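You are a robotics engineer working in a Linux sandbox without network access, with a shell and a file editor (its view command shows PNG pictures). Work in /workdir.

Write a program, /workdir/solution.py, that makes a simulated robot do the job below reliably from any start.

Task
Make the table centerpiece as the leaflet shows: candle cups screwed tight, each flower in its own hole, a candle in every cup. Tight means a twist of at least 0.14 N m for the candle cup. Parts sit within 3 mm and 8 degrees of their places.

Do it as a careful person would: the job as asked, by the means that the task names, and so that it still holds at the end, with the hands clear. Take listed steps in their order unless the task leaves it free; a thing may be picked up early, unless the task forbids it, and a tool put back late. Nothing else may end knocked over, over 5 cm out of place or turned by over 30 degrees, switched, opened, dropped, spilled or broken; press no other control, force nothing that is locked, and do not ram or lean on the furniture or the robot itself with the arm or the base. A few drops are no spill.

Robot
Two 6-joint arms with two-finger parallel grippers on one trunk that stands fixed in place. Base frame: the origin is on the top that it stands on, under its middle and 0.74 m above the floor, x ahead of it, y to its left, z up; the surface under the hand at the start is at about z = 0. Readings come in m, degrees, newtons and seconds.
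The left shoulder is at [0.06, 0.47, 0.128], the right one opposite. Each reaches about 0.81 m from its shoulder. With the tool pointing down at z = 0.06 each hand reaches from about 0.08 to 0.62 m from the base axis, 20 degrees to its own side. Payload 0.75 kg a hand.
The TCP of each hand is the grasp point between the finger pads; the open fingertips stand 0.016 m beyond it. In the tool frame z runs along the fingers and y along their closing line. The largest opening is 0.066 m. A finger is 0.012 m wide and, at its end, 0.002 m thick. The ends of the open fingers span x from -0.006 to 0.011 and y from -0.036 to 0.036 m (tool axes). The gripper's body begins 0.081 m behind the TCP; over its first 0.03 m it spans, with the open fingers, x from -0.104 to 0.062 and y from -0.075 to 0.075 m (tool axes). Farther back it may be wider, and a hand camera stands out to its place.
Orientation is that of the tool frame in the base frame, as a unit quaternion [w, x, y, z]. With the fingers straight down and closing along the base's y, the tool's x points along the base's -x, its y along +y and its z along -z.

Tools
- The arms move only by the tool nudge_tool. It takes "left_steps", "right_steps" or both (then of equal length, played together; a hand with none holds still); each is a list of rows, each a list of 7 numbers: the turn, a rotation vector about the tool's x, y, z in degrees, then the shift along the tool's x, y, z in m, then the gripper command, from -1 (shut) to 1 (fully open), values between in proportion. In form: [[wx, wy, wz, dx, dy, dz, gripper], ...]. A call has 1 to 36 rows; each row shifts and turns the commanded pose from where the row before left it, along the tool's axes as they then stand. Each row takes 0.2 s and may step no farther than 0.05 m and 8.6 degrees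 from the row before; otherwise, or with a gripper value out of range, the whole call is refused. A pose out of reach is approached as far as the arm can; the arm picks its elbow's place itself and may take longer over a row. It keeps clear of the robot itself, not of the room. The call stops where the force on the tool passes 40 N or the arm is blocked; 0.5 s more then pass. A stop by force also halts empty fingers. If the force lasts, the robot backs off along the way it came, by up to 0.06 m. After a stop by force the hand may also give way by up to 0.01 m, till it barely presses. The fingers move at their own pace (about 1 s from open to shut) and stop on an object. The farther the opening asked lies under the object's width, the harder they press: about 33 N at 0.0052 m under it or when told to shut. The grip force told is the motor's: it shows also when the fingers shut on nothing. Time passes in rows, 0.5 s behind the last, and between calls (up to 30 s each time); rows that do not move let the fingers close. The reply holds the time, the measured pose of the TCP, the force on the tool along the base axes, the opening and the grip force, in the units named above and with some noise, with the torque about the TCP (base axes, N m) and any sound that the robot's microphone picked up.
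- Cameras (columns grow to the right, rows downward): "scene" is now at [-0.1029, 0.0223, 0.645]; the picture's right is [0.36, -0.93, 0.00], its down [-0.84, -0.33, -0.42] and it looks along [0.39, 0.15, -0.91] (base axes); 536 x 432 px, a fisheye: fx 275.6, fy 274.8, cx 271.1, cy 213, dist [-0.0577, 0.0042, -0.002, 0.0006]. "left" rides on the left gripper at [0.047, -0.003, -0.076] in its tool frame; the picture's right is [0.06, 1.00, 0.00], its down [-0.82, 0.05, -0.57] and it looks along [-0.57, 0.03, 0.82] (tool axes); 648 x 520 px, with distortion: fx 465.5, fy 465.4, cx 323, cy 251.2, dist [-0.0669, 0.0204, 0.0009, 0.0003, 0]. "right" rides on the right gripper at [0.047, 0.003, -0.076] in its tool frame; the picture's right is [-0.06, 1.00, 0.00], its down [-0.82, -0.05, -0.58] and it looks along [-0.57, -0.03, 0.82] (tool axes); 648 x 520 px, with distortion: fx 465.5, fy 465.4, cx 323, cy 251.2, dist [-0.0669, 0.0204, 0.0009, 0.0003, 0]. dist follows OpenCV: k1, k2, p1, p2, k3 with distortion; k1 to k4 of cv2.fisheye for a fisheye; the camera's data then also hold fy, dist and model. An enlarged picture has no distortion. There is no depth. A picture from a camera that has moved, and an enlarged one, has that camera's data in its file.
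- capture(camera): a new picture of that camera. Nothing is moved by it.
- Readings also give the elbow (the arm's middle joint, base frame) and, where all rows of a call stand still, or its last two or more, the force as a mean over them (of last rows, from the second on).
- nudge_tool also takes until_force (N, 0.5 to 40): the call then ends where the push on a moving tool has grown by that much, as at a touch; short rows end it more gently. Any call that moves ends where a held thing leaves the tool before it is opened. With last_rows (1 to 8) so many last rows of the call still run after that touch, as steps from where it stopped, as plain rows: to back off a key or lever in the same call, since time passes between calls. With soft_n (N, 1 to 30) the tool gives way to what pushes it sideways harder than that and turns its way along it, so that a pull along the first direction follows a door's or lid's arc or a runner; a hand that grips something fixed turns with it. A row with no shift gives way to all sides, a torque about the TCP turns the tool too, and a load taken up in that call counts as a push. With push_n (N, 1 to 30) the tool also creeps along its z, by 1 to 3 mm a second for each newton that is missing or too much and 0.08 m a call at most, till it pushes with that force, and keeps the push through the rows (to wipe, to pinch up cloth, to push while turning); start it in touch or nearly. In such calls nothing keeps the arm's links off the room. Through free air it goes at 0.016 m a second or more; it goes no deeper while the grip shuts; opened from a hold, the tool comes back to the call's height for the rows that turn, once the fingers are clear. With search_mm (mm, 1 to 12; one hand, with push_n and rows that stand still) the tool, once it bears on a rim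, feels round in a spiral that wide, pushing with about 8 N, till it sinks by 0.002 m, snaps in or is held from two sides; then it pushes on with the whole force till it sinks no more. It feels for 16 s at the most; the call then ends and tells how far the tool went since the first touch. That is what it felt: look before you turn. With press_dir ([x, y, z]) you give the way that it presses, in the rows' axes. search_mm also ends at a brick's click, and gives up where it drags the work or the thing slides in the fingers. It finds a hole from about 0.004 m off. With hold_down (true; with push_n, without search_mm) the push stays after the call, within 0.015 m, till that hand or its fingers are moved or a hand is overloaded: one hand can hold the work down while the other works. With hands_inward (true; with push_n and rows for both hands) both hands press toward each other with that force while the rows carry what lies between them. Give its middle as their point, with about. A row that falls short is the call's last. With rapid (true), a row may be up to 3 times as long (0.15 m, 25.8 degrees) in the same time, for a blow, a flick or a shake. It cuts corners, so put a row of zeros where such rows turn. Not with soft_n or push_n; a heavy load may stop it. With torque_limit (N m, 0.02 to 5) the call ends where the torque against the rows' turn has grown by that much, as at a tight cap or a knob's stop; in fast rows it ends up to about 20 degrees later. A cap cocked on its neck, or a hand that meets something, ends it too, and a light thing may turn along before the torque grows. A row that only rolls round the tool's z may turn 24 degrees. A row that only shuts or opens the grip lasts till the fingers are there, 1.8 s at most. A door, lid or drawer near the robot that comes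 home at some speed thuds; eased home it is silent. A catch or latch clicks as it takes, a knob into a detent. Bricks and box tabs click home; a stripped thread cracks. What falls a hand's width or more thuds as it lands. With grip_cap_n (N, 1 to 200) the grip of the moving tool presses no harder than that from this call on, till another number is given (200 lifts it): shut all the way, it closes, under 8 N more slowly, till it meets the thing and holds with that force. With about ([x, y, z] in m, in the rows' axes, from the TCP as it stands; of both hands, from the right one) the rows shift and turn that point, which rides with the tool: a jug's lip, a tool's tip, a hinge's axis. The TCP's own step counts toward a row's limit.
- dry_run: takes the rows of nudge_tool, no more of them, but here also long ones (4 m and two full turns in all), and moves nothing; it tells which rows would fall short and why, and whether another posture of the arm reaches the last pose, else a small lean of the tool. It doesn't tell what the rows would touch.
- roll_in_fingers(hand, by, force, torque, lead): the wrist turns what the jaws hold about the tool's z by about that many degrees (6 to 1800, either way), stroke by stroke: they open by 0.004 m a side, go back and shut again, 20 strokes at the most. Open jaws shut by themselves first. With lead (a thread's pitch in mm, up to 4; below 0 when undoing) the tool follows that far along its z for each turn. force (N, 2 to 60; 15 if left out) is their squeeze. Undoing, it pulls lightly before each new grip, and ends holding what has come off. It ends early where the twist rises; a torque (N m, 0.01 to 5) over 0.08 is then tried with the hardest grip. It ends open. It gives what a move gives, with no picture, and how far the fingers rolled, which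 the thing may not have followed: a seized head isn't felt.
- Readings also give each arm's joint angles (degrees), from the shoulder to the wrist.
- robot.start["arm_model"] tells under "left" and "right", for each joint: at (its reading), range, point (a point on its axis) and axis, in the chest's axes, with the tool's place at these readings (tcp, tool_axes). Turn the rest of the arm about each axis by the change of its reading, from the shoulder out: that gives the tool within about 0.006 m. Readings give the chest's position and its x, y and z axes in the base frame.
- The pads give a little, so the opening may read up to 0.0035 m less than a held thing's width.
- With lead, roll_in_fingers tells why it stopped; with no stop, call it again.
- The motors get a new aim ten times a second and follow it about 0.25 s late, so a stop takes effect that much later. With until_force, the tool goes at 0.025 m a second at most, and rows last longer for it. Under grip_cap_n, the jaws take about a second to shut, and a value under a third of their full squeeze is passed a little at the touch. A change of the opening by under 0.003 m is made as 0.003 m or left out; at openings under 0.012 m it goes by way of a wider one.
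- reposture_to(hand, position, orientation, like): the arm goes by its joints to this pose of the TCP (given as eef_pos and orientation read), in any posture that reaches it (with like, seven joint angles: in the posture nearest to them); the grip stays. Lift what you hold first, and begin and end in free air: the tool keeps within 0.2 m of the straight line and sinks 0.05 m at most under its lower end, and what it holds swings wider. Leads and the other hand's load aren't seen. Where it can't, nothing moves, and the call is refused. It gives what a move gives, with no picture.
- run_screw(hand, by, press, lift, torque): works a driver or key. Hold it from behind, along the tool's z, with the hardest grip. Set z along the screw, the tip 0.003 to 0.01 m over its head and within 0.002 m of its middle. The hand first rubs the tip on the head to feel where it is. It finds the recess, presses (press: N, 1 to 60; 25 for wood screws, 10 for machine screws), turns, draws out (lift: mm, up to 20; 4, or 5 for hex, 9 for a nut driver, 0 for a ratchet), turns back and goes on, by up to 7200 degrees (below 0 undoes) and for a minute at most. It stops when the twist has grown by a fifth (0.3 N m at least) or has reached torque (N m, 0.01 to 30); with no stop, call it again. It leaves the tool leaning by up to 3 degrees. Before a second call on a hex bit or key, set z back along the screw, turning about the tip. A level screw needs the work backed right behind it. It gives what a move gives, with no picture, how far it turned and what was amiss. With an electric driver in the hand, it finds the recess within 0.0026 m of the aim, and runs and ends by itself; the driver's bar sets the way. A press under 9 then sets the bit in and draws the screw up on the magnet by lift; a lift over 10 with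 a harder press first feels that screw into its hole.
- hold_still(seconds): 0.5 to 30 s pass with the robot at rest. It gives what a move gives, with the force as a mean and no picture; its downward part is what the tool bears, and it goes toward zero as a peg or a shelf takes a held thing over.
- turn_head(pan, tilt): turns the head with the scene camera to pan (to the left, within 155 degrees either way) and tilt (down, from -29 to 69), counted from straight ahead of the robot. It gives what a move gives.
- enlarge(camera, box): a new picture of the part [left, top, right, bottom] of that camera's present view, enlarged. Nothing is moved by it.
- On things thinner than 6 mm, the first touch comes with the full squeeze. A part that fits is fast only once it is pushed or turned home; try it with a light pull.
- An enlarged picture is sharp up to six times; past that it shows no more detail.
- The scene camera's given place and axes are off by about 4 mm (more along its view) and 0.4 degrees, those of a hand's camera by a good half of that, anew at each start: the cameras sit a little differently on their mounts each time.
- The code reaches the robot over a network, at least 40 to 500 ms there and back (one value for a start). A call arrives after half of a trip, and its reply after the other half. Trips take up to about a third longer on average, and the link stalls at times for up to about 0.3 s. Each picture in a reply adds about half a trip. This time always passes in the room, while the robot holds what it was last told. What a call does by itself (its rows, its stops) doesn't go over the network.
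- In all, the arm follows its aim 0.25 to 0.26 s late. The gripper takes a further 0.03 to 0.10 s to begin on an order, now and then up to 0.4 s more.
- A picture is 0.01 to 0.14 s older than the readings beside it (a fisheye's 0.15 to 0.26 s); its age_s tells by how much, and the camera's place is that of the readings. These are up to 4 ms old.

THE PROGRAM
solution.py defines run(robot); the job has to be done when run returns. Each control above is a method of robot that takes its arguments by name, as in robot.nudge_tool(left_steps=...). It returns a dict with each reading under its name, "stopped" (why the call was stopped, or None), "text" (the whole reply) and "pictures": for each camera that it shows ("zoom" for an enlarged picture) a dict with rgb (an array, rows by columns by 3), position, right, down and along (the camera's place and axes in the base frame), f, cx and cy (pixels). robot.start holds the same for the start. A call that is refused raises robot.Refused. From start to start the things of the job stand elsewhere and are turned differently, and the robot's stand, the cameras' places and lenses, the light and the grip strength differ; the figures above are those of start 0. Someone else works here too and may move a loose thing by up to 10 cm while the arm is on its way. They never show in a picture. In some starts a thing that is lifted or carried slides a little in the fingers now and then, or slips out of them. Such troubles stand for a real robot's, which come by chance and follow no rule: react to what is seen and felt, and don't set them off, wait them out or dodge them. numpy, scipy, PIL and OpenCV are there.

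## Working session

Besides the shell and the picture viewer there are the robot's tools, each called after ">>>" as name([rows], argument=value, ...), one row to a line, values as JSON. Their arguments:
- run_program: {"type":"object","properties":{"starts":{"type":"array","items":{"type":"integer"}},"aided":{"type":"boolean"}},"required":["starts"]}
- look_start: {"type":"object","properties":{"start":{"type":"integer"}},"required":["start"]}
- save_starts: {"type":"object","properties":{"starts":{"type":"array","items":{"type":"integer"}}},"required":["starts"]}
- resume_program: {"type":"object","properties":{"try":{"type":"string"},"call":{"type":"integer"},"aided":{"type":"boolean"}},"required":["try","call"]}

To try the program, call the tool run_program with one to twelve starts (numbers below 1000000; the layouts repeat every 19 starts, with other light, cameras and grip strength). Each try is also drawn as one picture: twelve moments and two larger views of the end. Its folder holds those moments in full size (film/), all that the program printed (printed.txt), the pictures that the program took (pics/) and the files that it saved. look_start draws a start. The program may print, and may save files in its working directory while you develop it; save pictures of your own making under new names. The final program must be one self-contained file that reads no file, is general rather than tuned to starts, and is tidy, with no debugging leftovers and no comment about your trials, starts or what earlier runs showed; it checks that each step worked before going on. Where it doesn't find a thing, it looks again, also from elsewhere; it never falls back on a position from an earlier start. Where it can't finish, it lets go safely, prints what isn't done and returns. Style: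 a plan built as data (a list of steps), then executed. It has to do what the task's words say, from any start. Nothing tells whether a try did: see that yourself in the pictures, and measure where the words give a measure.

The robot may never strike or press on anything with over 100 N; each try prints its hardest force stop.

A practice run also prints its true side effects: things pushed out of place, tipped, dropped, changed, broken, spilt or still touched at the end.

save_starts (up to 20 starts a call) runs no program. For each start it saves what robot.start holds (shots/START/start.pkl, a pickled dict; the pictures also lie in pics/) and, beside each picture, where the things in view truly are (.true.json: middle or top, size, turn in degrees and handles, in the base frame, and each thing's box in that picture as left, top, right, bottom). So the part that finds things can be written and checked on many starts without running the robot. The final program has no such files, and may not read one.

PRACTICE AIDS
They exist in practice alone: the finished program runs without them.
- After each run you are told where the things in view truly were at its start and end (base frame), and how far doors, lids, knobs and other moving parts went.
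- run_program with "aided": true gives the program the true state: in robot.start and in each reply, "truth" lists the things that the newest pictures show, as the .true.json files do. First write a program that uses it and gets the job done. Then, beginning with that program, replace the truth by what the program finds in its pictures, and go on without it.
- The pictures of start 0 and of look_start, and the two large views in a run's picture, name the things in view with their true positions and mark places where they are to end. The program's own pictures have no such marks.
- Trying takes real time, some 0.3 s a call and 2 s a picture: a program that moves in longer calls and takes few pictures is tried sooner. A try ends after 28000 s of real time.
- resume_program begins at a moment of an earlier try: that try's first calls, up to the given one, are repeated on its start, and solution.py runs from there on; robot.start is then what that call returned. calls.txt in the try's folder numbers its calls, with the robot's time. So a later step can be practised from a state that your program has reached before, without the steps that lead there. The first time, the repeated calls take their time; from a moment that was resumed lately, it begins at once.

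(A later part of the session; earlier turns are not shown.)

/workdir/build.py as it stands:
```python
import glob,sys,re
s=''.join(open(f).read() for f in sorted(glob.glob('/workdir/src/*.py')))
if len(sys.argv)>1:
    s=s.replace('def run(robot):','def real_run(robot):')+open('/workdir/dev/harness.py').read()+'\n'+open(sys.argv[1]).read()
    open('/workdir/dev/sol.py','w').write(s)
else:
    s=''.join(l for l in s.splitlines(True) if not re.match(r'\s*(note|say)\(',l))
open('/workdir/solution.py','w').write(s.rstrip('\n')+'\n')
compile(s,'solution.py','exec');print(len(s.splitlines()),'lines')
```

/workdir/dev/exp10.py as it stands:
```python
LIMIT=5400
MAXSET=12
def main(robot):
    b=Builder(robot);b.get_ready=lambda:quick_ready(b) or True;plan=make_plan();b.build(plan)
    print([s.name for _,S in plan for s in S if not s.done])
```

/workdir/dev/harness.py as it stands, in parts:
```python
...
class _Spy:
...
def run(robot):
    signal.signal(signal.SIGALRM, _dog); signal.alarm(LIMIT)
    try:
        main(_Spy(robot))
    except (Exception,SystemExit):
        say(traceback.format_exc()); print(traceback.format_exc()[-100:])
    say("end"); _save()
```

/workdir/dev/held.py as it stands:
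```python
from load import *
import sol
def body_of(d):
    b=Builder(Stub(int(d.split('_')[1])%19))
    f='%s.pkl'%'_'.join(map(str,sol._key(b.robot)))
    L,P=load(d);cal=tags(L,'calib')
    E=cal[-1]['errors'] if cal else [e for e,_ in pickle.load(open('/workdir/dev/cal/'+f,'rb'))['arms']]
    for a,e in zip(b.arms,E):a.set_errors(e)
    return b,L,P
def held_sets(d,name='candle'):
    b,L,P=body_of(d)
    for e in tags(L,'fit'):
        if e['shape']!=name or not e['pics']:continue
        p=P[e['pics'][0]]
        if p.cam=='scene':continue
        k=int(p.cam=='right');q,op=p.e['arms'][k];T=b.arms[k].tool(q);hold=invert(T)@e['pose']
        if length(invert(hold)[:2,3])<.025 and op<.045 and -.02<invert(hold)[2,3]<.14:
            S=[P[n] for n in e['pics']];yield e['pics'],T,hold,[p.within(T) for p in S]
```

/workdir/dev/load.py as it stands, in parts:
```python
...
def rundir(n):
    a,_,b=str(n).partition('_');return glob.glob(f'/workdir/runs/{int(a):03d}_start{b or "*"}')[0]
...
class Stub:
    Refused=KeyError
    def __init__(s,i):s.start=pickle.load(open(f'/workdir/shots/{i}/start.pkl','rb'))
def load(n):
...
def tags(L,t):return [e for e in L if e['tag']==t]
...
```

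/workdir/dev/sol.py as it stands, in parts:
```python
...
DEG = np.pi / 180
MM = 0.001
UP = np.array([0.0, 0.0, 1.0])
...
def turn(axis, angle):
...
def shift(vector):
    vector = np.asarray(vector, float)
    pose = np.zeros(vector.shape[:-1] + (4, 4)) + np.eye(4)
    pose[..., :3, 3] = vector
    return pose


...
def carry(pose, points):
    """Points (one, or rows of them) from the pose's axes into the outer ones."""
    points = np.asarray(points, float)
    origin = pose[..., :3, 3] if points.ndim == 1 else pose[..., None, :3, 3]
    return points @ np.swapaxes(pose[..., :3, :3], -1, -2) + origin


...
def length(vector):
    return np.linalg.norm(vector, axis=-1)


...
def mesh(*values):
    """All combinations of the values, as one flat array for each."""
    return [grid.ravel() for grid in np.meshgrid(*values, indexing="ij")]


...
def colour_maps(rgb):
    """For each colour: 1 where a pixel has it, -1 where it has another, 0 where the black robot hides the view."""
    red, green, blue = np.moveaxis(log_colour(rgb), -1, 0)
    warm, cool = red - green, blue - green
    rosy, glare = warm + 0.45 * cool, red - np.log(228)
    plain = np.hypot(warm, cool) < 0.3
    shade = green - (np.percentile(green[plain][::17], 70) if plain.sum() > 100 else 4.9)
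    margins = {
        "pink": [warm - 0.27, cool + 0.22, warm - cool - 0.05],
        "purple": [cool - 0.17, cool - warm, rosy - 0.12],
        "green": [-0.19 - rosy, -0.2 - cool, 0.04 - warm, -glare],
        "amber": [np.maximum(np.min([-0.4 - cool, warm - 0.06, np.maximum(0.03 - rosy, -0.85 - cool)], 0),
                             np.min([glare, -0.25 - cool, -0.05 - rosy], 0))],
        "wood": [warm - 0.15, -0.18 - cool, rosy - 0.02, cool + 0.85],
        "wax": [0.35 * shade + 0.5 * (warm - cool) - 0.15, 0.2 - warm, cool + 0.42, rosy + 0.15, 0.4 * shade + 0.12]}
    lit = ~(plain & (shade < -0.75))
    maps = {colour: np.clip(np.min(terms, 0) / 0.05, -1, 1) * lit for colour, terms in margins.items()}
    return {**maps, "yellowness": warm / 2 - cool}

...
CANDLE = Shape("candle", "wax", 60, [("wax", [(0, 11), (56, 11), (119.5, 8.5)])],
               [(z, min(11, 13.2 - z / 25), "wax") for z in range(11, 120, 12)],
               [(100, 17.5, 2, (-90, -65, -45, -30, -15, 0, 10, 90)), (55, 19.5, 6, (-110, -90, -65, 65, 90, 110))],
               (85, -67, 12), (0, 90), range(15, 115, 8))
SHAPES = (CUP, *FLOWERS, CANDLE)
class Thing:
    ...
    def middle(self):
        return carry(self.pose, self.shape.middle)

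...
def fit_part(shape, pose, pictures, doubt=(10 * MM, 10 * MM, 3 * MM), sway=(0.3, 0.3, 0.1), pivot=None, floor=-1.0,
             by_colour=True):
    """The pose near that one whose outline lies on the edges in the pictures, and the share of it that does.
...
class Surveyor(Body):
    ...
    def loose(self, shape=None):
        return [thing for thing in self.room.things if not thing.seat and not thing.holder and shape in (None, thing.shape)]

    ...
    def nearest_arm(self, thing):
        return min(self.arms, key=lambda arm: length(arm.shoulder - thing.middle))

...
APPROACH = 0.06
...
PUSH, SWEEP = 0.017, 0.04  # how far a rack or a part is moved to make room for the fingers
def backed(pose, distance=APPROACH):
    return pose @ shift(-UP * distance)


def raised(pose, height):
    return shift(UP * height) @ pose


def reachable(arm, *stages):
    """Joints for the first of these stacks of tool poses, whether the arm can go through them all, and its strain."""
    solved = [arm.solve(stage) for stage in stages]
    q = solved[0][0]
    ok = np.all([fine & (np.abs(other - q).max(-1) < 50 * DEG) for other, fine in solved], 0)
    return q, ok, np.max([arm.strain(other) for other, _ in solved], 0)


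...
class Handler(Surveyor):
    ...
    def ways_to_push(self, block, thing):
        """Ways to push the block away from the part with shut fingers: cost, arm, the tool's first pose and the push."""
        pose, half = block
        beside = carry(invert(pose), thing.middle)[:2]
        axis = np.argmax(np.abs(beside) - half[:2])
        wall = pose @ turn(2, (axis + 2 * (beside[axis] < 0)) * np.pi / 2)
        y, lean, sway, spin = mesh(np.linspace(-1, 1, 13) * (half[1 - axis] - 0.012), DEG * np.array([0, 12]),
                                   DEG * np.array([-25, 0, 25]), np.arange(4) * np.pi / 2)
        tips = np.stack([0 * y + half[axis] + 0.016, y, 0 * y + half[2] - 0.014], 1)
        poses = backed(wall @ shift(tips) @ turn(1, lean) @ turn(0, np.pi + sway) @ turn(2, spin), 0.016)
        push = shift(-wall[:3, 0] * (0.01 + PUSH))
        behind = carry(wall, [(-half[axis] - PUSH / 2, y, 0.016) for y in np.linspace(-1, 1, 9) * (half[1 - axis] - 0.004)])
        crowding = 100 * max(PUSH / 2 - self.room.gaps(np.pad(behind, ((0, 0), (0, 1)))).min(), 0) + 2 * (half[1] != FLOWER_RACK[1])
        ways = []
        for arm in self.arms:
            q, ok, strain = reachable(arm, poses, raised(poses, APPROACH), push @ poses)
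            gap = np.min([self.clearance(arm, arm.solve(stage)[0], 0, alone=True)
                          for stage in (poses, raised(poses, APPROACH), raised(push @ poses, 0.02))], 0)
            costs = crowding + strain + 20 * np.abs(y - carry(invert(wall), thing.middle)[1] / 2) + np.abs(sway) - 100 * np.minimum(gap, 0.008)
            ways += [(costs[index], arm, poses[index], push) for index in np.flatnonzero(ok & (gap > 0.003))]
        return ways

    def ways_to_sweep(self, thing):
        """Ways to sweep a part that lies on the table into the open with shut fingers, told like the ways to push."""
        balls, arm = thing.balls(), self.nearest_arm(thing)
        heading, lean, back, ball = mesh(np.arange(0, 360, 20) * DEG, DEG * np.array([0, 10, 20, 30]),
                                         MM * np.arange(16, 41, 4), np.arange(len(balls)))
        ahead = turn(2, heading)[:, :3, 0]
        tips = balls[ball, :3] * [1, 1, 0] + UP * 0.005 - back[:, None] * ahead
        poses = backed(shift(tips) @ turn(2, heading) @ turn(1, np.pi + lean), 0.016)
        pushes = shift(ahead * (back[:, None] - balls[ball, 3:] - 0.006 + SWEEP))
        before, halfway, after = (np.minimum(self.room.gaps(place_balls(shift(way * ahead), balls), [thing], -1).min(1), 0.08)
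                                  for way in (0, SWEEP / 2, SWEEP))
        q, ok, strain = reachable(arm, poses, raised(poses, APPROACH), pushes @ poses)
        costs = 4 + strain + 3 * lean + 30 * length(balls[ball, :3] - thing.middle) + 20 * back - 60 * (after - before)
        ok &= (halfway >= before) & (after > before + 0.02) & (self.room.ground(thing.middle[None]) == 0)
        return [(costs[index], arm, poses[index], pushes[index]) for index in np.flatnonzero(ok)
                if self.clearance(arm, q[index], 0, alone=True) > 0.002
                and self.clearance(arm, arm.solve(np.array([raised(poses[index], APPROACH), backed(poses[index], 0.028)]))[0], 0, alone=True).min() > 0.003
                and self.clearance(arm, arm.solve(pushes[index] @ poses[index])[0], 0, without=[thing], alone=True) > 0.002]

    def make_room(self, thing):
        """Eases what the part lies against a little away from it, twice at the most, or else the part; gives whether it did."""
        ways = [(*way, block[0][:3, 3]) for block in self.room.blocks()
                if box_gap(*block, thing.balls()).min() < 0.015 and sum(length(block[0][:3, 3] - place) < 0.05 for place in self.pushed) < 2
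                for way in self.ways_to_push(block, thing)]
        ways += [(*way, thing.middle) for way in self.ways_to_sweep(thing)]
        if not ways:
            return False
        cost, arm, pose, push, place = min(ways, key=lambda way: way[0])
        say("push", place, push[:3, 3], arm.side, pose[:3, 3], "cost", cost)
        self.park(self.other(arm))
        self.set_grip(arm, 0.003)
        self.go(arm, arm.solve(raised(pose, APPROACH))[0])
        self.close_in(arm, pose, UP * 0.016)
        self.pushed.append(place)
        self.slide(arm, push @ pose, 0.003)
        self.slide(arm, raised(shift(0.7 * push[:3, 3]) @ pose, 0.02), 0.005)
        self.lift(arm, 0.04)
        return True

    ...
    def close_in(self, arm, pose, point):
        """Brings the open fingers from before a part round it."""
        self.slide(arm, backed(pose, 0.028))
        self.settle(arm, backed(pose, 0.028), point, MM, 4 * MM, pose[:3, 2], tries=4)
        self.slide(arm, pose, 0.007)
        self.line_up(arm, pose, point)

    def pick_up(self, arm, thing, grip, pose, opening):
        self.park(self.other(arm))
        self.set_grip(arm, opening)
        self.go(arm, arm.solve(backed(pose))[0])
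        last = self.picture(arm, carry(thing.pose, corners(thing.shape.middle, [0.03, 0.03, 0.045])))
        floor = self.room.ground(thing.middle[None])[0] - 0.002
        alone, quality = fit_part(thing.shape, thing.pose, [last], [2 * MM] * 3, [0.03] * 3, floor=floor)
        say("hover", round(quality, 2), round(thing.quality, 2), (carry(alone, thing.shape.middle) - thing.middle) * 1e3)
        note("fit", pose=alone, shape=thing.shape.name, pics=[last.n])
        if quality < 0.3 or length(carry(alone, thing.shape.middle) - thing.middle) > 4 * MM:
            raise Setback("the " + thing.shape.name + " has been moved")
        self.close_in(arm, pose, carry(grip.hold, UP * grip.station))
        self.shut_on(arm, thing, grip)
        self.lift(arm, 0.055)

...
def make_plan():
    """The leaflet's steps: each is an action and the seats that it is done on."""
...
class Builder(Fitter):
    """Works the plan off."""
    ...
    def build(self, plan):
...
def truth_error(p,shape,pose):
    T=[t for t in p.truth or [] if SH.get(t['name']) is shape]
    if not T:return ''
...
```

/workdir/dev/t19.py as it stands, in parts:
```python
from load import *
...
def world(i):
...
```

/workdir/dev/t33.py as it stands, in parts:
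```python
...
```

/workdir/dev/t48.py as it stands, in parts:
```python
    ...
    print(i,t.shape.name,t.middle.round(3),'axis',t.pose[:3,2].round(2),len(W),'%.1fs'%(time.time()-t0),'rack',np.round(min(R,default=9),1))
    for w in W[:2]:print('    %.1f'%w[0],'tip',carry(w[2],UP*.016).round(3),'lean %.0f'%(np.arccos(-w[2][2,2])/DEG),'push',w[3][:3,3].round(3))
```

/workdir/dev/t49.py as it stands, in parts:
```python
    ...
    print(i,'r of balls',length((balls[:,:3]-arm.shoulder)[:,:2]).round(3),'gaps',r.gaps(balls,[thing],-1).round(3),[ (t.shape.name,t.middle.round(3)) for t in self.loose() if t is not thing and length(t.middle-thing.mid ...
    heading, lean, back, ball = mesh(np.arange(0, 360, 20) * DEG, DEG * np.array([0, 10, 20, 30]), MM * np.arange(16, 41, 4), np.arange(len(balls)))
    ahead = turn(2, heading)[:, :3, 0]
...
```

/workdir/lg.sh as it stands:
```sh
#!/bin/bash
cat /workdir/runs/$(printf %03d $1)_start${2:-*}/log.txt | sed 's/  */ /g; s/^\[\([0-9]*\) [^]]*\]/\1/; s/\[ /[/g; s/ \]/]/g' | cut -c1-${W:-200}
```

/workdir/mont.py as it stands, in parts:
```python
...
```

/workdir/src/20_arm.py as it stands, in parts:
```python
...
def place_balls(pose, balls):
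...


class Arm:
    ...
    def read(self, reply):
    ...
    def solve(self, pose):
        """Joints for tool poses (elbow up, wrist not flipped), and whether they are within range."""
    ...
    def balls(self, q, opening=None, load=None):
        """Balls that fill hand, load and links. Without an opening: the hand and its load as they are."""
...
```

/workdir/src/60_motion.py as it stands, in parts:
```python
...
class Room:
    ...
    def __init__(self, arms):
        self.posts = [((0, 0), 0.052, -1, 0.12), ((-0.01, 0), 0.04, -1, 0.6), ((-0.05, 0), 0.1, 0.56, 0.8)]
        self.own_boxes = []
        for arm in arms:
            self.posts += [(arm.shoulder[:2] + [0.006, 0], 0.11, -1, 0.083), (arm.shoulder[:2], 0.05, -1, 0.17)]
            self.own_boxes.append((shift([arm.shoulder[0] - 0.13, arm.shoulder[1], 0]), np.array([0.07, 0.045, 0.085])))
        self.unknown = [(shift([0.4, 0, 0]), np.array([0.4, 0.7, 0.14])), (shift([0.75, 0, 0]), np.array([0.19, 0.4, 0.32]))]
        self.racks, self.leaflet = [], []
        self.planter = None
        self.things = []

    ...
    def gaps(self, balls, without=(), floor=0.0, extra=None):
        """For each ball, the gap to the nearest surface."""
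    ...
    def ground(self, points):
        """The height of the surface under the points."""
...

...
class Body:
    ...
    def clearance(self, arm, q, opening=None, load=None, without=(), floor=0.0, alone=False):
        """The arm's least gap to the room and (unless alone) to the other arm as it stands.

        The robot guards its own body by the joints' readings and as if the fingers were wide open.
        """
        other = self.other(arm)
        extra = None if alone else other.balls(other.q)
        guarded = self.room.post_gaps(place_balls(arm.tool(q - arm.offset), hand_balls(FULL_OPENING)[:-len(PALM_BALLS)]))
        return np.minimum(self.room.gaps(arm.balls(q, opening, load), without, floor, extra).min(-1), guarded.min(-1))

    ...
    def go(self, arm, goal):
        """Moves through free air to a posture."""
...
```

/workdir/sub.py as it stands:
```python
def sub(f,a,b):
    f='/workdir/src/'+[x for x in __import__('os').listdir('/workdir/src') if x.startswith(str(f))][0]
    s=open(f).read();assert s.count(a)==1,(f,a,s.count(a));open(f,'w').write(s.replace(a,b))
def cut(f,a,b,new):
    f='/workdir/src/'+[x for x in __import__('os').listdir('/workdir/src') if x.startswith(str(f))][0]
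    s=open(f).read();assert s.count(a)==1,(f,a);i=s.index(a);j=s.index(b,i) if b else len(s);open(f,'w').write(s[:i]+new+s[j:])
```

View /workdir/v/a.png

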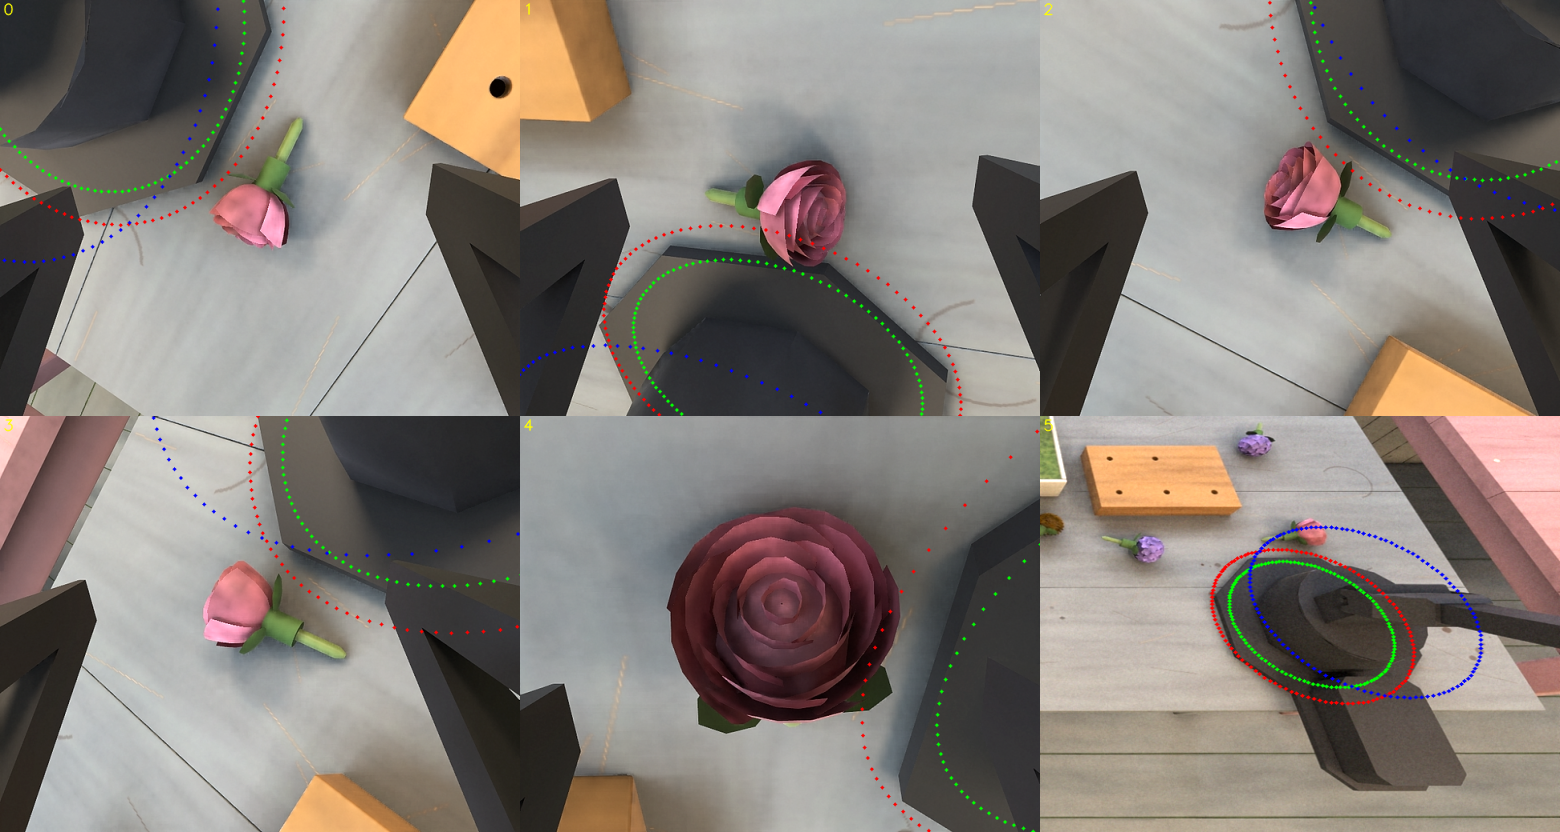

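```bash
cd /workdir && cat > /tmp/e2.py <<'E'
import sys;sys.path.insert(0,'/workdir')
from sub import *
sub(60,"0.11, -1, 0.083), (arm.shoulder[:2], 0.05, -1, 0.17)]","0.103, -1, 0.076), (arm.shoulder[:2], 0.05, -1, 0.17)]")
sub(60,"guarded.min(-1))","guarded.min(-1) - 0.007)")
sub(60,"The robot guards its own body by the joints' readings and as if the fingers were wide open.","The robot guards its own body with a margin, by the joints' readings and as if the fingers were wide open.")
sub(80,"MM * np.arange(16, 41, 4), np.arange(len(balls)))","MM * np.array([10, 13, 16, 20, 25, 32, 40]), np.arange(len(balls)))")
sub(80,"np.arange(0, 360, 20) * DEG, DEG * np.array([0, 10, 20, 30])","np.arange(0, 360, 15) * DEG, DEG * np.array([0, 10, 20, 30])")
cut(80,"        costs = 4 + strain + 3 * lean","    def make_room",'''        ok &= (halfway >= before) & (after > before + 0.02) & (self.room.ground(thing.middle[None]) == 0)
        if not ok.any():
            return []
        gap = np.full(len(ok), -1.0)
        gap[ok] = np.min([self.clearance(arm, arm.solve(stage[ok])[0], 0, without=without, alone=True) for stage, without in (
            (poses, ()), (backed(poses, 0.008), ()), (raised(poses, APPROACH), ()), (pushes @ poses, [thing]))], 0)
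        costs = (5 + strain + 3 * lean + 30 * length(balls[ball, :3] - thing.middle) + 20 * back
                 - 60 * (after - before) - 300 * np.minimum(gap, 0.004))
        return [(costs[index], arm, poses[index], pushes[index]) for index in np.flatnonzero(gap > -0.002)]

''')
E
python3 /tmp/e2.py && python3 build.py dev/exp10.py && cd dev && sed -i "s/print('    %.1f'%w\[0\],/print('    %.1f'%w[0],'gap %.1f'%(1e3*b.clearance(w[1],w[1].solve(w[2])[0],0,alone=True)),/" t48.py && python3 t48.py | tail -n +6
```

```text
2196 lines
2 rose [ 0.197 -0.505  0.02 ] axis [ 0.16 -0.93  0.33] 0 0.2s rack 9
11 rose [0.138 0.351 0.02 ] axis [0.92 0.2  0.33] 19 0.5s rack 9
    4.2 gap 2.0 tip [0.095 0.352 0.005] lean 10 push [ 0.011 -0.04   0.   ]
    4.4 gap 2.9 tip [0.094 0.355 0.005] lean 20 push [ 0.011 -0.043  0.   ]
0 rose [ 0.19  -0.405  0.02 ] axis [ 0.13 -0.94  0.33] 4 0.2s rack 9
    6.8 gap -1.1 tip [ 0.18  -0.37   0.005] lean 20 push [0.011 0.043 0.   ]
    7.0 gap -1.7 tip [ 0.179 -0.373  0.005] lean 20 push [0.012 0.045 0.   ]
5 rose [ 0.211 -0.246  0.02 ] axis [-0.21 -0.92  0.33] 128 0.4s rack -0.3
    3.7 gap 4.1 tip [ 0.235 -0.191  0.005] lean 0 push [-0.041 -0.024  0.   ]
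    3.8 gap 5.0 tip [ 0.239 -0.189  0.005] lean 0 push [-0.044 -0.026  0.   ]
5 marigold [0.349 0.257 0.018] axis [ 0.26 -0.97  0.  ] 0 0.4s rack 2.1
6 rose [0.199 0.368 0.02 ] axis [ 0.13 -0.94  0.33] 0 0.4s rack 0.1
4 marigold [ 0.402 -0.352  0.019] axis [0.24 0.97 0.  ] 0 0.5s rack -0.1
13 rose [ 0.255 -0.46   0.018] axis [-0.86 -0.4   0.31] 15 0.7s rack -0.2
    3.9 gap 4.6 tip [ 0.221 -0.44   0.005] lean 10 push [ 0.048 -0.028  0.   ]
    4.0 gap 1.5 tip [ 0.228 -0.444  0.005] lean 0 push [ 0.041 -0.024  0.   ]
18 marigold [0.175 0.232 0.018] axis [-0.09 -1.    0.  ] 0 0.2s rack -0.1
```

```bash
cd /workdir/dev && cat > t49.py <<'E'
from t19 import *
for i,P in ((2,(.2,-.51)),):
    self,r=world(i);thing=min(self.loose(),key=lambda t:length(t.middle[:2]-P))
    balls, arm = thing.balls(), self.nearest_arm(thing)
    heading, lean, back, ball = mesh(np.arange(0, 360, 15) * DEG, DEG * np.array([0, 10, 20, 30]), MM * np.array([10, 13, 16, 20, 25, 32, 40]), np.arange(len(balls)))
    ahead = turn(2, heading)[:, :3, 0]
    tips = balls[ball, :3] * [1, 1, 0] + UP * 0.005 - back[:, None] * ahead
    poses = backed(shift(tips) @ turn(2, heading) @ turn(1, np.pi + lean), 0.016)
    pushes = shift(ahead * (back[:, None] - balls[ball, 3:] - 0.006 + SWEEP))
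    before, halfway, after = (np.minimum(self.room.gaps(place_balls(shift(way * ahead), balls), [thing], -1).min(1), 0.08) for way in (0, SWEEP / 2, SWEEP))
    q, ok, strain = reachable(arm, poses, raised(poses, APPROACH), pushes @ poses)
    print({int(round(h/DEG)):round(a*1e3) for h,a in zip(heading,after)},before[0])
    I=np.flatnonzero(ok&(after>before+.008))
    G=np.array([self.clearance(arm, arm.solve(stage[I])[0], 0, without=without, alone=True) for stage, without in ((poses, ()),(poses,[thing]), (backed(poses, 0.008), ()), (raised(poses, APPROACH), ()), (pushes @ poses, [thing]))]).T
    for k in np.argsort(-G.min(1))[:8]:print('  ',np.round([heading[I[k]]/DEG,lean[I[k]]/DEG,back[I[k]]*1e3,ball[I[k]]],1),(G[k]*1e3).round(1))
E
python3 t49.py
```

```text
{0: 30, 15: 20, 30: 14, 45: 15, 60: 22, 75: 19, 90: 9, 105: -2, 120: -11, 135: -19, 150: -25, 165: -27, 180: -25, 195: -22, 210: -18, 225: -11, 240: -1, 255: 9, 270: 20, 285: 29, 300: 38, 315: 46, 330: 51, 345: 41} 0.013471483437075691
   [ 0. 30. 10.  1.] [0.  0.5 3.2 0.5 0.2]
   [ 0. 20. 10.  1.] [-0.3 -0.3  2.4 -0.3  4.2]
   [ 0. 20. 13.  2.] [-1.5 -0.8  1.8 -0.8  4.2]
   [ 0. 30. 10.  0.] [-2.2 -2.2  1.7 -2.2  3.1]
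   [ 0. 20. 10.  2.] [-2.2  2.1  1.2  2.1  4.2]
   [ 0. 30. 13.  1.] [-2.4 -2.4  1.4 -2.4  0.2]
   [ 0. 30. 16.  2.] [-2.9 -2.9  0.9 -2.9 -2.1]
   [ 0. 20. 10.  0.] [-2.9 -2.9 -0.3 -2.9  4.2]
```

```bash
cd /workdir && cat > /tmp/e3.py <<'E'
import sys;sys.path.insert(0,'/workdir')
from sub import *
sub(60,"guarded.min(-1) - 0.007)","guarded.min(-1) - 0.004)")
sub(80,"        ahead = turn(2, heading)[:, :3, 0]\n","        heading += np.arctan2(*(balls[ball, :3] - arm.shoulder).T[1::-1])\n        ahead = turn(2, heading)[:, :3, 0]\n")
sub(80,"(after > before + 0.02)","(after > before + 0.01)")
sub(80,"q, ok, strain = reachable(arm, poses, raised(poses, APPROACH), pushes @ poses)","_, ok, strain = reachable(arm, poses, backed(poses), pushes @ poses)")
sub(80,"(backed(poses, 0.008), ()), (raised(poses, APPROACH), ()), (pushes","(backed(poses, 0.008), ()), (backed(poses), ()), (pushes")
sub(80,"np.flatnonzero(gap > -0.002)]","np.flatnonzero(gap > -0.004)]")
sub(80,"q, ok, strain = reachable(arm, poses, raised(poses, APPROACH), push @ poses)","_, ok, strain = reachable(arm, poses, backed(poses), push @ poses)")
sub(80,"for stage in (poses, raised(poses, APPROACH), raised(push @ poses, 0.02))]","for stage in (poses, backed(poses), raised(push @ poses, 0.02))]")
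sub(80,'''        self.go(arm, arm.solve(raised(pose, APPROACH))[0])
        self.close_in(arm, pose, UP * 0.016)''','''        self.go(arm, arm.solve(backed(pose))[0])
        self.close_in(arm, pose, UP * 0.016)''')
E
python3 /tmp/e3.py && python3 build.py dev/exp10.py && cd dev && python3 t48.py | tail -n +6; (python3 t19.py 0 2 11 13 4 > /tmp/t19a.txt & python3 t19.py 5 6 18 12 15 > /tmp/t19b.txt; wait; cat /tmp/t19a.txt /tmp/t19b.txt)
```

```text
2197 lines
2 rose [ 0.197 -0.505  0.02 ] axis [ 0.16 -0.93  0.33] 18 0.4s rack 9
    6.3 gap 2.3 tip [ 0.178 -0.459  0.005] lean 20 push [0.041 0.004 0.   ]
    6.4 gap 1.0 tip [ 0.18  -0.465  0.005] lean 20 push [0.041 0.002 0.   ]
11 rose [0.138 0.351 0.02 ] axis [0.92 0.2  0.33] 39 0.6s rack 9
    4.2 gap 4.1 tip [0.093 0.358 0.005] lean 20 push [ 0.013 -0.045  0.   ]
    4.3 gap 1.6 tip [0.094 0.352 0.005] lean 10 push [ 0.011 -0.039  0.   ]
0 rose [ 0.19  -0.405  0.02 ] axis [ 0.13 -0.94  0.33] 240 0.5s rack 9
    4.9 gap 5.0 tip [ 0.171 -0.368  0.005] lean 0 push [0.035 0.032 0.   ]
    4.9 gap 3.8 tip [ 0.169 -0.377  0.005] lean 0 push [0.039 0.033 0.   ]
5 rose [ 0.211 -0.246  0.02 ] axis [-0.21 -0.92  0.33] 198 0.7s rack -0.3
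    3.7 gap 4.0 tip [ 0.235 -0.191  0.005] lean 0 push [-0.041 -0.023  0.   ]
    3.8 gap 5.0 tip [ 0.239 -0.189  0.005] lean 0 push [-0.045 -0.025  0.   ]
5 marigold [0.349 0.257 0.018] axis [ 0.26 -0.97  0.  ] 0 0.4s rack 2.1
6 rose [0.199 0.368 0.02 ] axis [ 0.13 -0.94  0.33] 0 0.4s rack 0.1
4 marigold [ 0.402 -0.352  0.019] axis [0.24 0.97 0.  ] 4 0.7s rack -0.1
    5.5 gap -2.2 tip [ 0.394 -0.329  0.005] lean 0 push [ 0.014 -0.039  0.   ]
    5.9 gap -3.2 tip [ 0.392 -0.322  0.005] lean 0 push [ 0.016 -0.046  0.   ]
13 rose [ 0.255 -0.46   0.018] axis [-0.86 -0.4   0.31] 112 0.8s rack -0.2
    3.8 gap 2.5 tip [ 0.227 -0.446  0.005] lean 0 push [ 0.042 -0.021  0.   ]
    4.0 gap 4.6 tip [ 0.22  -0.442  0.005] lean 10 push [ 0.049 -0.025  0.   ]
18 marigold [0.175 0.232 0.018] axis [-0.09 -1.    0.  ] 5 0.2s rack -0.1
    4.8 gap 4.2 tip [0.196 0.208 0.005] lean 0 push [-0.032  0.037  0.   ]
    5.0 gap 4.5 tip [0.201 0.202 0.005] lean 0 push [-0.037  0.043  0.   ]
0 
2 rose[ 0.2  -0.51] 0.2/20.0
11 rose[0.14 0.35] 0.3/20.0
13 rose[0.16 0.35] 0.2/3.9; rose[ 0.26 -0.46] 0.2/4.8
4 mari[ 0.4  -0.35] 0.3/6.7
5 rose[ 0.21 -0.25] 0.2/20.0; mari[0.35 0.26] 0.3/20.0
6 rose[0.2  0.37] 0.2/20.0
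18 mari[0.17 0.23] 0.2/5.9
12 mari[ 0.49 -0.03] 0.4/3.4
15 rose[0.49 0.  ] 0.3/3.9
```

```bash
cd /workdir && f(){ W=200 ./lg.sh 33 $1 | awk -v a=$2 -v b=$3 '$1>=a && $1<=b' | cut -c1-140; echo; }; f 4 1040 1062; W=140 ./lg.sh 33 13 | grep -B5 -A3 "put down candle "; W=140 ./lg.sh 33 14 | grep -B3 -A2 "put down candle "
```

```text
1045 pick candle [0.237 -0.026 0.009] tilt 92 q 0.63 left 0.055 90 cost 2.34 open 0.035500000000000004 TRUTH d[0.7 -4.2 -0.9] tilt 91/91.8
1048 hover 0.94 0.63 [0.523 0.181 0.205]
1056 shut left candle 0.055 90 w 0.019 off [0.197 0.549 0.208]
1057 STOPPED row 9 (left hand): the held thing left the tool
1057 SETBACK stopped in row 9 (left hand): the held thing left the tool; the commanded pose is now the measured one
1058 LOST candle

1110 SETBACK the candle is not seen well in the fingers
1116 measure left 2 q 0.35 True moved [5.5 -0.9 6.6] ang 10 w 0.0172 TRUTH d[5.7 -10.7 -15.8] tilt 39/37.5
1120 shut right candle 0.055 90 w 0.0199 off [0.054 -0.191 0.308]
1126 measure right 2 q 0.27 True moved [-1.5 -11. -7.7] ang 96 w 0.0199 TRUTH d[5.1 -12.4 -16.8] tilt 39/44.0
1126 SETBACK the candle is not seen well in the fingers
1128 put down candle [0.194 -0.181 0.012] tilt 90
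1148 pick candle [0.505 0.23 0.069] tilt 0 q 0.78 left 0.1 10 cost 0.52 open 0.0335 TRUTH d[0.8 -2.8 0.7] tilt 0/0.1
1151 hover 0.83 0.78 [-0.578 0.025 0.036]
1158 shut left candle 0.1 10 w 0.0172 off [0.536 0.231 -0.79]
--
1250 measure left 2 q 0.29 True moved [-9.3 1.9 -4.7] ang -27 w 0.0172 TRUTH d[1.4 -5.6 -3.5] tilt 22/24.8
1250 SETBACK the candle is not seen well in the fingers
1256 measure left 2 q 0.32 True moved [10.3 -5.3 2.4] ang -16 w 0.0172 TRUTH d[-1.6 2.1 -13.3] tilt 71/58.1
1261 measure left 2 q 0.08 True moved [-80. -10.4 -69.4] ang -65 w 0.0172 TRUTH d[-24.4 -2. 34.3] tilt 75/104.7
1261 SETBACK the candle is not seen well in the fingers
1263 put down candle [0.133 -0. 0.112] tilt 0
1283 pick candle [0.196 -0.183 0.013] tilt 90 q 0.66 right 0.055 -90 cost 1.8 open 0.035500000000000004 TRUTH d[-0.2 -0.5 2.8] tilt 91/90.1
1286 hover 0.97 0.66 [0.338 -0.39 -0.388]
1291 shut right candle 0.055 -90 w 0.0197 off [-0.558 0.605 0.139]
72 hover 1.0 0.96 [-0.015 -0.175 -0.942]
76 shut right candle cup 0.031 0 w 0.0283 off [0.178 -0.873 0.025]
78 measure right 1 q 0.9 True moved [0. 0.1 0.1] ang 0 w 0.0283 TRUTH d[11.8 -0.2 -0.5] tilt 1/0.4
78 put down candle cup [0.125 -0.004 0.019] tilt 0
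97 pick candle cup [0.123 -0.001 0.021] tilt 0 q 0.98 left 0.031 0 cost 1.07 open 0.046 TRUTH d[9.8 -1.1 0.3] tilt 0/0.1
100 hover 1.0 0.98 [0.128 -0.523 -0.898]
--
1317 SETBACK the candle is not seen well in the fingers
1324 measure left 2 q 0.06 True moved [-1.6 -1.2 -1.] ang -31 w 0.0173 TRUTH d[11.4 -18.4 -2.1] tilt 31/63.1
1324 SETBACK the candle is not seen well in the fingers
1326 put down candle [0.189 -0.012 0.012] tilt 90
1346 pick candle [0.426 0.402 0.069] tilt 0 q 0.84 left 0.1 10 cost 0.54 open 0.0335 TRUTH d[7.5 -0.3 0.7] tilt 0/0.2
1349 hover 0.94 0.84 [0.237 0.311 0.255]
--
1504 measure left 1 q 0.72 False moved [14.8 -6.3 22.] ang -39 w 0.0149 TRUTH d[4.9 -0.6 -1.6] tilt 120/92.5
1509 measure left 2 q 0.21 True moved [1. 0.9 1.5] ang -38 w 0.0149 TRUTH d[8.2 -1.5 -3.1] tilt 101/73.5
1509 SETBACK the candle is not seen well in the fingers
1511 put down candle [0.134 0. 0.088] tilt 0
1548 pick candle [0.104 -0.003 0.034] tilt 64 q 0.54 right 0.055 90 cost 1.62 open 0.035500000000000004 TRUTH d[7.8 -2.2 0.1] tilt 65/64.5
1551 hover 0.9 0.54 [0.253 -0.294 -0.319]
```

```bash
cd /workdir && f(){ W=200 ./lg.sh 33 $1 | awk -v a=$2 -v b=$3 '$1>=a && $1<=b' | cut -c1-130; echo; }; f 4 975 1045; cd dev; W=100 python3 t33.py 33_4 1055-1058;  for s in 2 4 5 7 13 14; do W=100 ../lg.sh 33 $s | grep "LOST\|SOUND\|left the tool" | grep -v SETBACK | sed "s/^/$s: /"; done
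```

```text
975 sits hole 8 1 q 0.96 [-0.3 -0.4 -1.8] TRUTH d[0.4 -1.1 -1.8] tilt 0/0.1
975 ===== check rose hole 1
977 sits hole 1 1 q 0.93 [-0.1 0.2 -0.1] TRUTH d[1.3 -0.5 -0.1] tilt 0/0.1
977 ===== check marigold hole 7
979 sits hole 7 1 q 0.85 [-0.6 0.1 -1.8] TRUTH d[0.1 -0.4 -1.8] tilt 0/0.4
979 ===== check rose hole 6
981 sits hole 6 1 q 0.94 [-0.1 0.4 -0.5] TRUTH d[0.4 -0.1 -0.5] tilt 0/0.1
981 ===== put in candle cup 1
992 pick candle [0.408 0.188 0.068] tilt 0 q 0.79 left 0.1 0 cost 3.13 open 0.0335 TRUTH d[-0.6 -0. -0.2] tilt 0/0.0
995 hover 0.97 0.79 [0.245 0.185 0.46]
1001 shut left candle 0.1 0 w 0.0175 off [-0.291 0.007 -0.655]
1003 measure left 1 q 0.78 False moved [-2.6 -0.5 12.3] ang -9 w 0.0175 TRUTH d[-4.3 -54.4 40.6] tilt 0/8.8
1008 measure left 2 q 0.09 True moved [-3.6 -0.9 -0.5] ang -10 w 0.0175 TRUTH d[-2.8 -8. -10.9] tilt 62/71.7
1008 SETBACK the candle is not seen well in the fingers
1014 measure left 2 q 0.44 True moved [0.6 0.7 0.5] ang -3 w 0.0175 TRUTH d[1.8 -12.1 -5.3] tilt 76/78.2
1017 shut right candle 0.055 -110 w 0.0194 off [0.685 -0.525 0.635]
1023 measure right 2 q 0.29 True moved [0.3 -2.5 1.] ang -108 w 0.0194 TRUTH d[2.7 -10.3 -4.2] tilt 76/75.0
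1023 SETBACK the candle is not seen well in the fingers
1025 put down candle [0.225 -0.002 0.012] tilt 90
1045 pick candle [0.237 -0.026 0.009] tilt 92 q 0.63 left 0.055 90 cost 2.34 open 0.035500000000000004 TRUTH d[0.7 -4.2 -0.9] tilt

1055 repos left 0 t1983.5 [0.2344, -0.0243, 0.0151] [71, 42, 0, 67, -1, 72, 15] [-2, 3, 2] 0.0361 
1056 nudge left 1 t1985.9 [0.2324, -0.0249, 0.0149] [71, 42, 0, 67, -1, 73, 14] [-2, 2, 5] 0.019 left joints allow a turn about the tool's z of: [190.0, -160.0]
1057 nudge left 9 t1989.1 [0.2341, -0.0247, 0.0715] [71, 39, 0, 62, -1, 81, 14] [0, -2, 1] 0.0 left joints allow a turn about the tool's z of: [190.0, -160.0] stopped in row 9 (left hand): the he
1058 hold_ right 0 t1990.9 [0.2547, -0.4672, 0.3011] [0, -29, 0, 103, 1, 106, -41] [1, 0, 1] 0.035 
4: 1057 STOPPED row 9 (left hand): the held thing left the tool
4: 1058 LOST candle
```

```bash
cd /workdir && cat > dev/t51.py <<'E'
from load import *
import re
out={}
for s in (2,4,5,7,13,14):
    d='33_%d'%s;L,P=load(d)
    for m in re.finditer(r'^\[(\d+) [^]]*\] pick (\w+(?: cup)?) \[',open(rundir(d)+'/log.txt').read(),re.M):
        n=int(m[1]);ks=[k for k in P if k<=n][-2:];pics=[P[k] for k in ks];S=[x for x in SHAPES if x.name==m[2]][0]
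        if S is not CANDLE and len(sys.argv)<2:continue
        e=[e for e in tags(L,'fit') if e['n']>n][0]
        if e['shape']!=S.name or e['n']>n+6:continue
        fl=.03 if S is CANDLE and e['pose'][2,2]>.9 else -1
        pose,q=fit_part(S,e['pose'],pics,floor=fl)
        out.setdefault(S.name,[]).append((q,length(carry(pose,S.middle)-carry(e['pose'],S.middle))*1e3))
        if S is CANDLE:print(d,n,'q %.2f'%q,truth_error(pics[-1],S,pose))
for k,v in out.items():print(k,np.percentile(v,[5,50,95],0).round(2).T.tolist())
E
cd dev && python3 t51.py all; cd .. && python3 - <<'E'
from sub import *
sub(30,'''"wax": [0.35 * shade + 0.5 * (warm - cool) - 0.15, 0.2 - warm, cool + 0.42, rosy + 0.15, 0.4 * shade + 0.12]}''','''"wax": [np.maximum(0.35 * shade + 0.5 * (warm - cool) - 0.15, np.minimum(2 * glare - 0.1, shade - 0.25)),
                0.2 - warm, cool + 0.42, rosy + 0.15, 0.4 * shade + 0.12]}''')
E
python3 build.py dev/exp10.py; cd dev; python3 t51.py
```

```text
2198 lines
33_4 992 q 0.85 TRUTH d[-0.2  0.1 -0.2] tilt 0/0.3
33_4 1045 q 0.81 TRUTH d[ 0.4 -3.9 -1.4] tilt 91/92.0
33_4 1073 q 0.91 TRUTH d[ 0.4 -0.2  0.3] tilt 0/0.4
33_4 1128 q 0.84 TRUTH d[-0.1  0.1  0.7] tilt 0/0.3
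33_4 1213 q 0.84 TRUTH d[-0.8 -2.9 -0.9] tilt 91/91.2
33_4 1291 q 0.56 TRUTH d[ 0.9 -4.7 -0.3] tilt 91/87.7
33_5 1463 q 0.98 TRUTH d[-3.4 -4.1 -0. ] tilt 0/0.2
33_5 1509 q 0.93 TRUTH d[-2.3 -4.   0.2] tilt 0/0.3
33_5 1614 q 0.93 TRUTH d[-2.9 -3.8 -0.2] tilt 0/0.2
33_7 1177 q 0.88 TRUTH d[-1.4  1.2 -0.2] tilt 0/0.1
33_7 1301 q 0.83 TRUTH d[-0.7  1.2 -0.5] tilt 0/0.4
33_7 1475 q 0.81 TRUTH d[-0.6  1.1 -0.1] tilt 0/0.6
33_7 1540 q 0.94 TRUTH d[-0.7  0.3  0.3] tilt 91/88.8
33_7 1606 q 0.74 TRUTH d[-2.  -0.5  0.2] tilt 91/89.8
33_13 1061 q 0.87 TRUTH d[ 0.6 -3.2 -0.2] tilt 0/0.1
33_13 1148 q 0.76 TRUTH d[ 0.8 -2.3  0.1] tilt 0/0.3
33_13 1233 q 0.82 TRUTH d[-0.7 -3.1  0.6] tilt 0/0.2
33_13 1283 q 0.84 TRUTH d[-0.3 -0.7  2.4] tilt 91/91.5
33_13 1345 q 0.69 TRUTH d[-2.8 -1.   0.4] tilt 91/91.5
33_14 1225 q 0.83 TRUTH d[ 8.6 -0.2  0.5] tilt 0/0.2
33_14 1267 q 0.81 TRUTH d[ 8.3 -0.3  0.3] tilt 0/0.3
33_14 1346 q 0.86 TRUTH d[ 7.7 -0.1  0.4] tilt 0/0.1
33_14 1410 q 0.84 TRUTH d[ 9.2 -0.2  0.2] tilt 91/91.0
33_14 1491 q 0.96 TRUTH d[ 8.6  1.  -1.3] tilt 120/119.8
33_14 1548 q 0.74 TRUTH d[ 8.  -2.6  1.1] tilt 65/64.8
candle [[0.7, 0.84, 0.96], [0.49, 0.78, 1.33]]Traceback (most recent call last):
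  File "/workdir/dev/t51.py", line 9, in <module>
    e=[e for e in tags(L,'fit') if e['n']>n][0]
      ~~~~~~~~~~~~~~~~~~~~~~~~~~~~~~~~~~~~~~^^^
IndexError: list index out of range
```

```bash
cd /workdir && sed -i "s/e=\[e for e in tags(L,'fit') if e\['n'\]>n\]\[0\]/e=([e for e in tags(L,'fit') if e['n']>n]+tags(L,'fit')[:1])[0]/; s/or e\['n'\]>n+6/or not n<e['n']<n+7/" dev/t51.py && cd dev && python3 t51.py all | tail -5; cd ..; cp src/30_picture.py /tmp/30_new.py; cp /tmp/src_before_b1/30_picture.py src/; python3 build.py dev/exp10.py; cd dev; python3 t51.py | tail -1; cd ..; cp /tmp/30_new.py src/30_picture.py
```

```text
candle cup [[0.98, 0.99, 0.99], [0.75, 0.92, 1.51]]
rose [[0.87, 0.91, 0.92], [0.33, 0.93, 1.41]]
hydrangea [[0.88, 0.9, 0.93], [0.23, 0.53, 0.93]]
marigold [[0.78, 0.82, 0.86], [0.23, 0.69, 1.67]]
candle [[0.7, 0.84, 0.96], [0.49, 0.78, 1.33]]
2197 lines
candle [[0.7, 0.83, 0.96], [0.53, 0.8, 1.31]]
```

```bash
cd /workdir && for s in 2 4 5 7 13 14; do tail -1 runs/033_start$s/log.txt; done; nproc; du -sh runs; df -h /workdir | tail -1
```

```text
[1352 1976s 2168r] end
[1379 2615s 2755r] end
[1701 2807s 3006r] end
[1689 2620s 2926r] end
[1426 2358s 2615r] end
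[1651 2655s 2920r] end
2
2.4G	runs
/dev/vda        252G  4.1G   78G   5% /
```

```bash
cd /workdir && python3 - <<'E'
s=open('dev/harness.py').read()
s=s.replace('''    try:
        main(_Spy(robot))''','''    pickle.dump(dict(robot.start),open("start.pkl","wb"))
    try:
        main(_Spy(robot))''');open('dev/harness.py','w').write(s)
s=open('dev/load.py').read()
s=s.replace("pickle.load(open(f'/workdir/shots/{i}/start.pkl','rb'))","pickle.load(open(f'/workdir/shots/{i}/start.pkl' if i<19 else glob.glob(f'/workdir/runs/*_start{i}/start.pkl')[0],'rb'))");open('dev/load.py','w').write(s)
s=open('dev/held.py').read()
s=s.replace("int(d.split('_')[1])%19","int(d.split('_')[1])");open('dev/held.py','w').write(s)
E
cat > dev/exp14.py <<'E'
LIMIT=9000
MAXSET=16
def main(robot):
    b=Builder(robot);plan=make_plan();b.build(plan)
    print([s.name for _,S in plan for s in S if not s.done])
E
python3 build.py dev/exp14.py
```

```text
2199 lines
```

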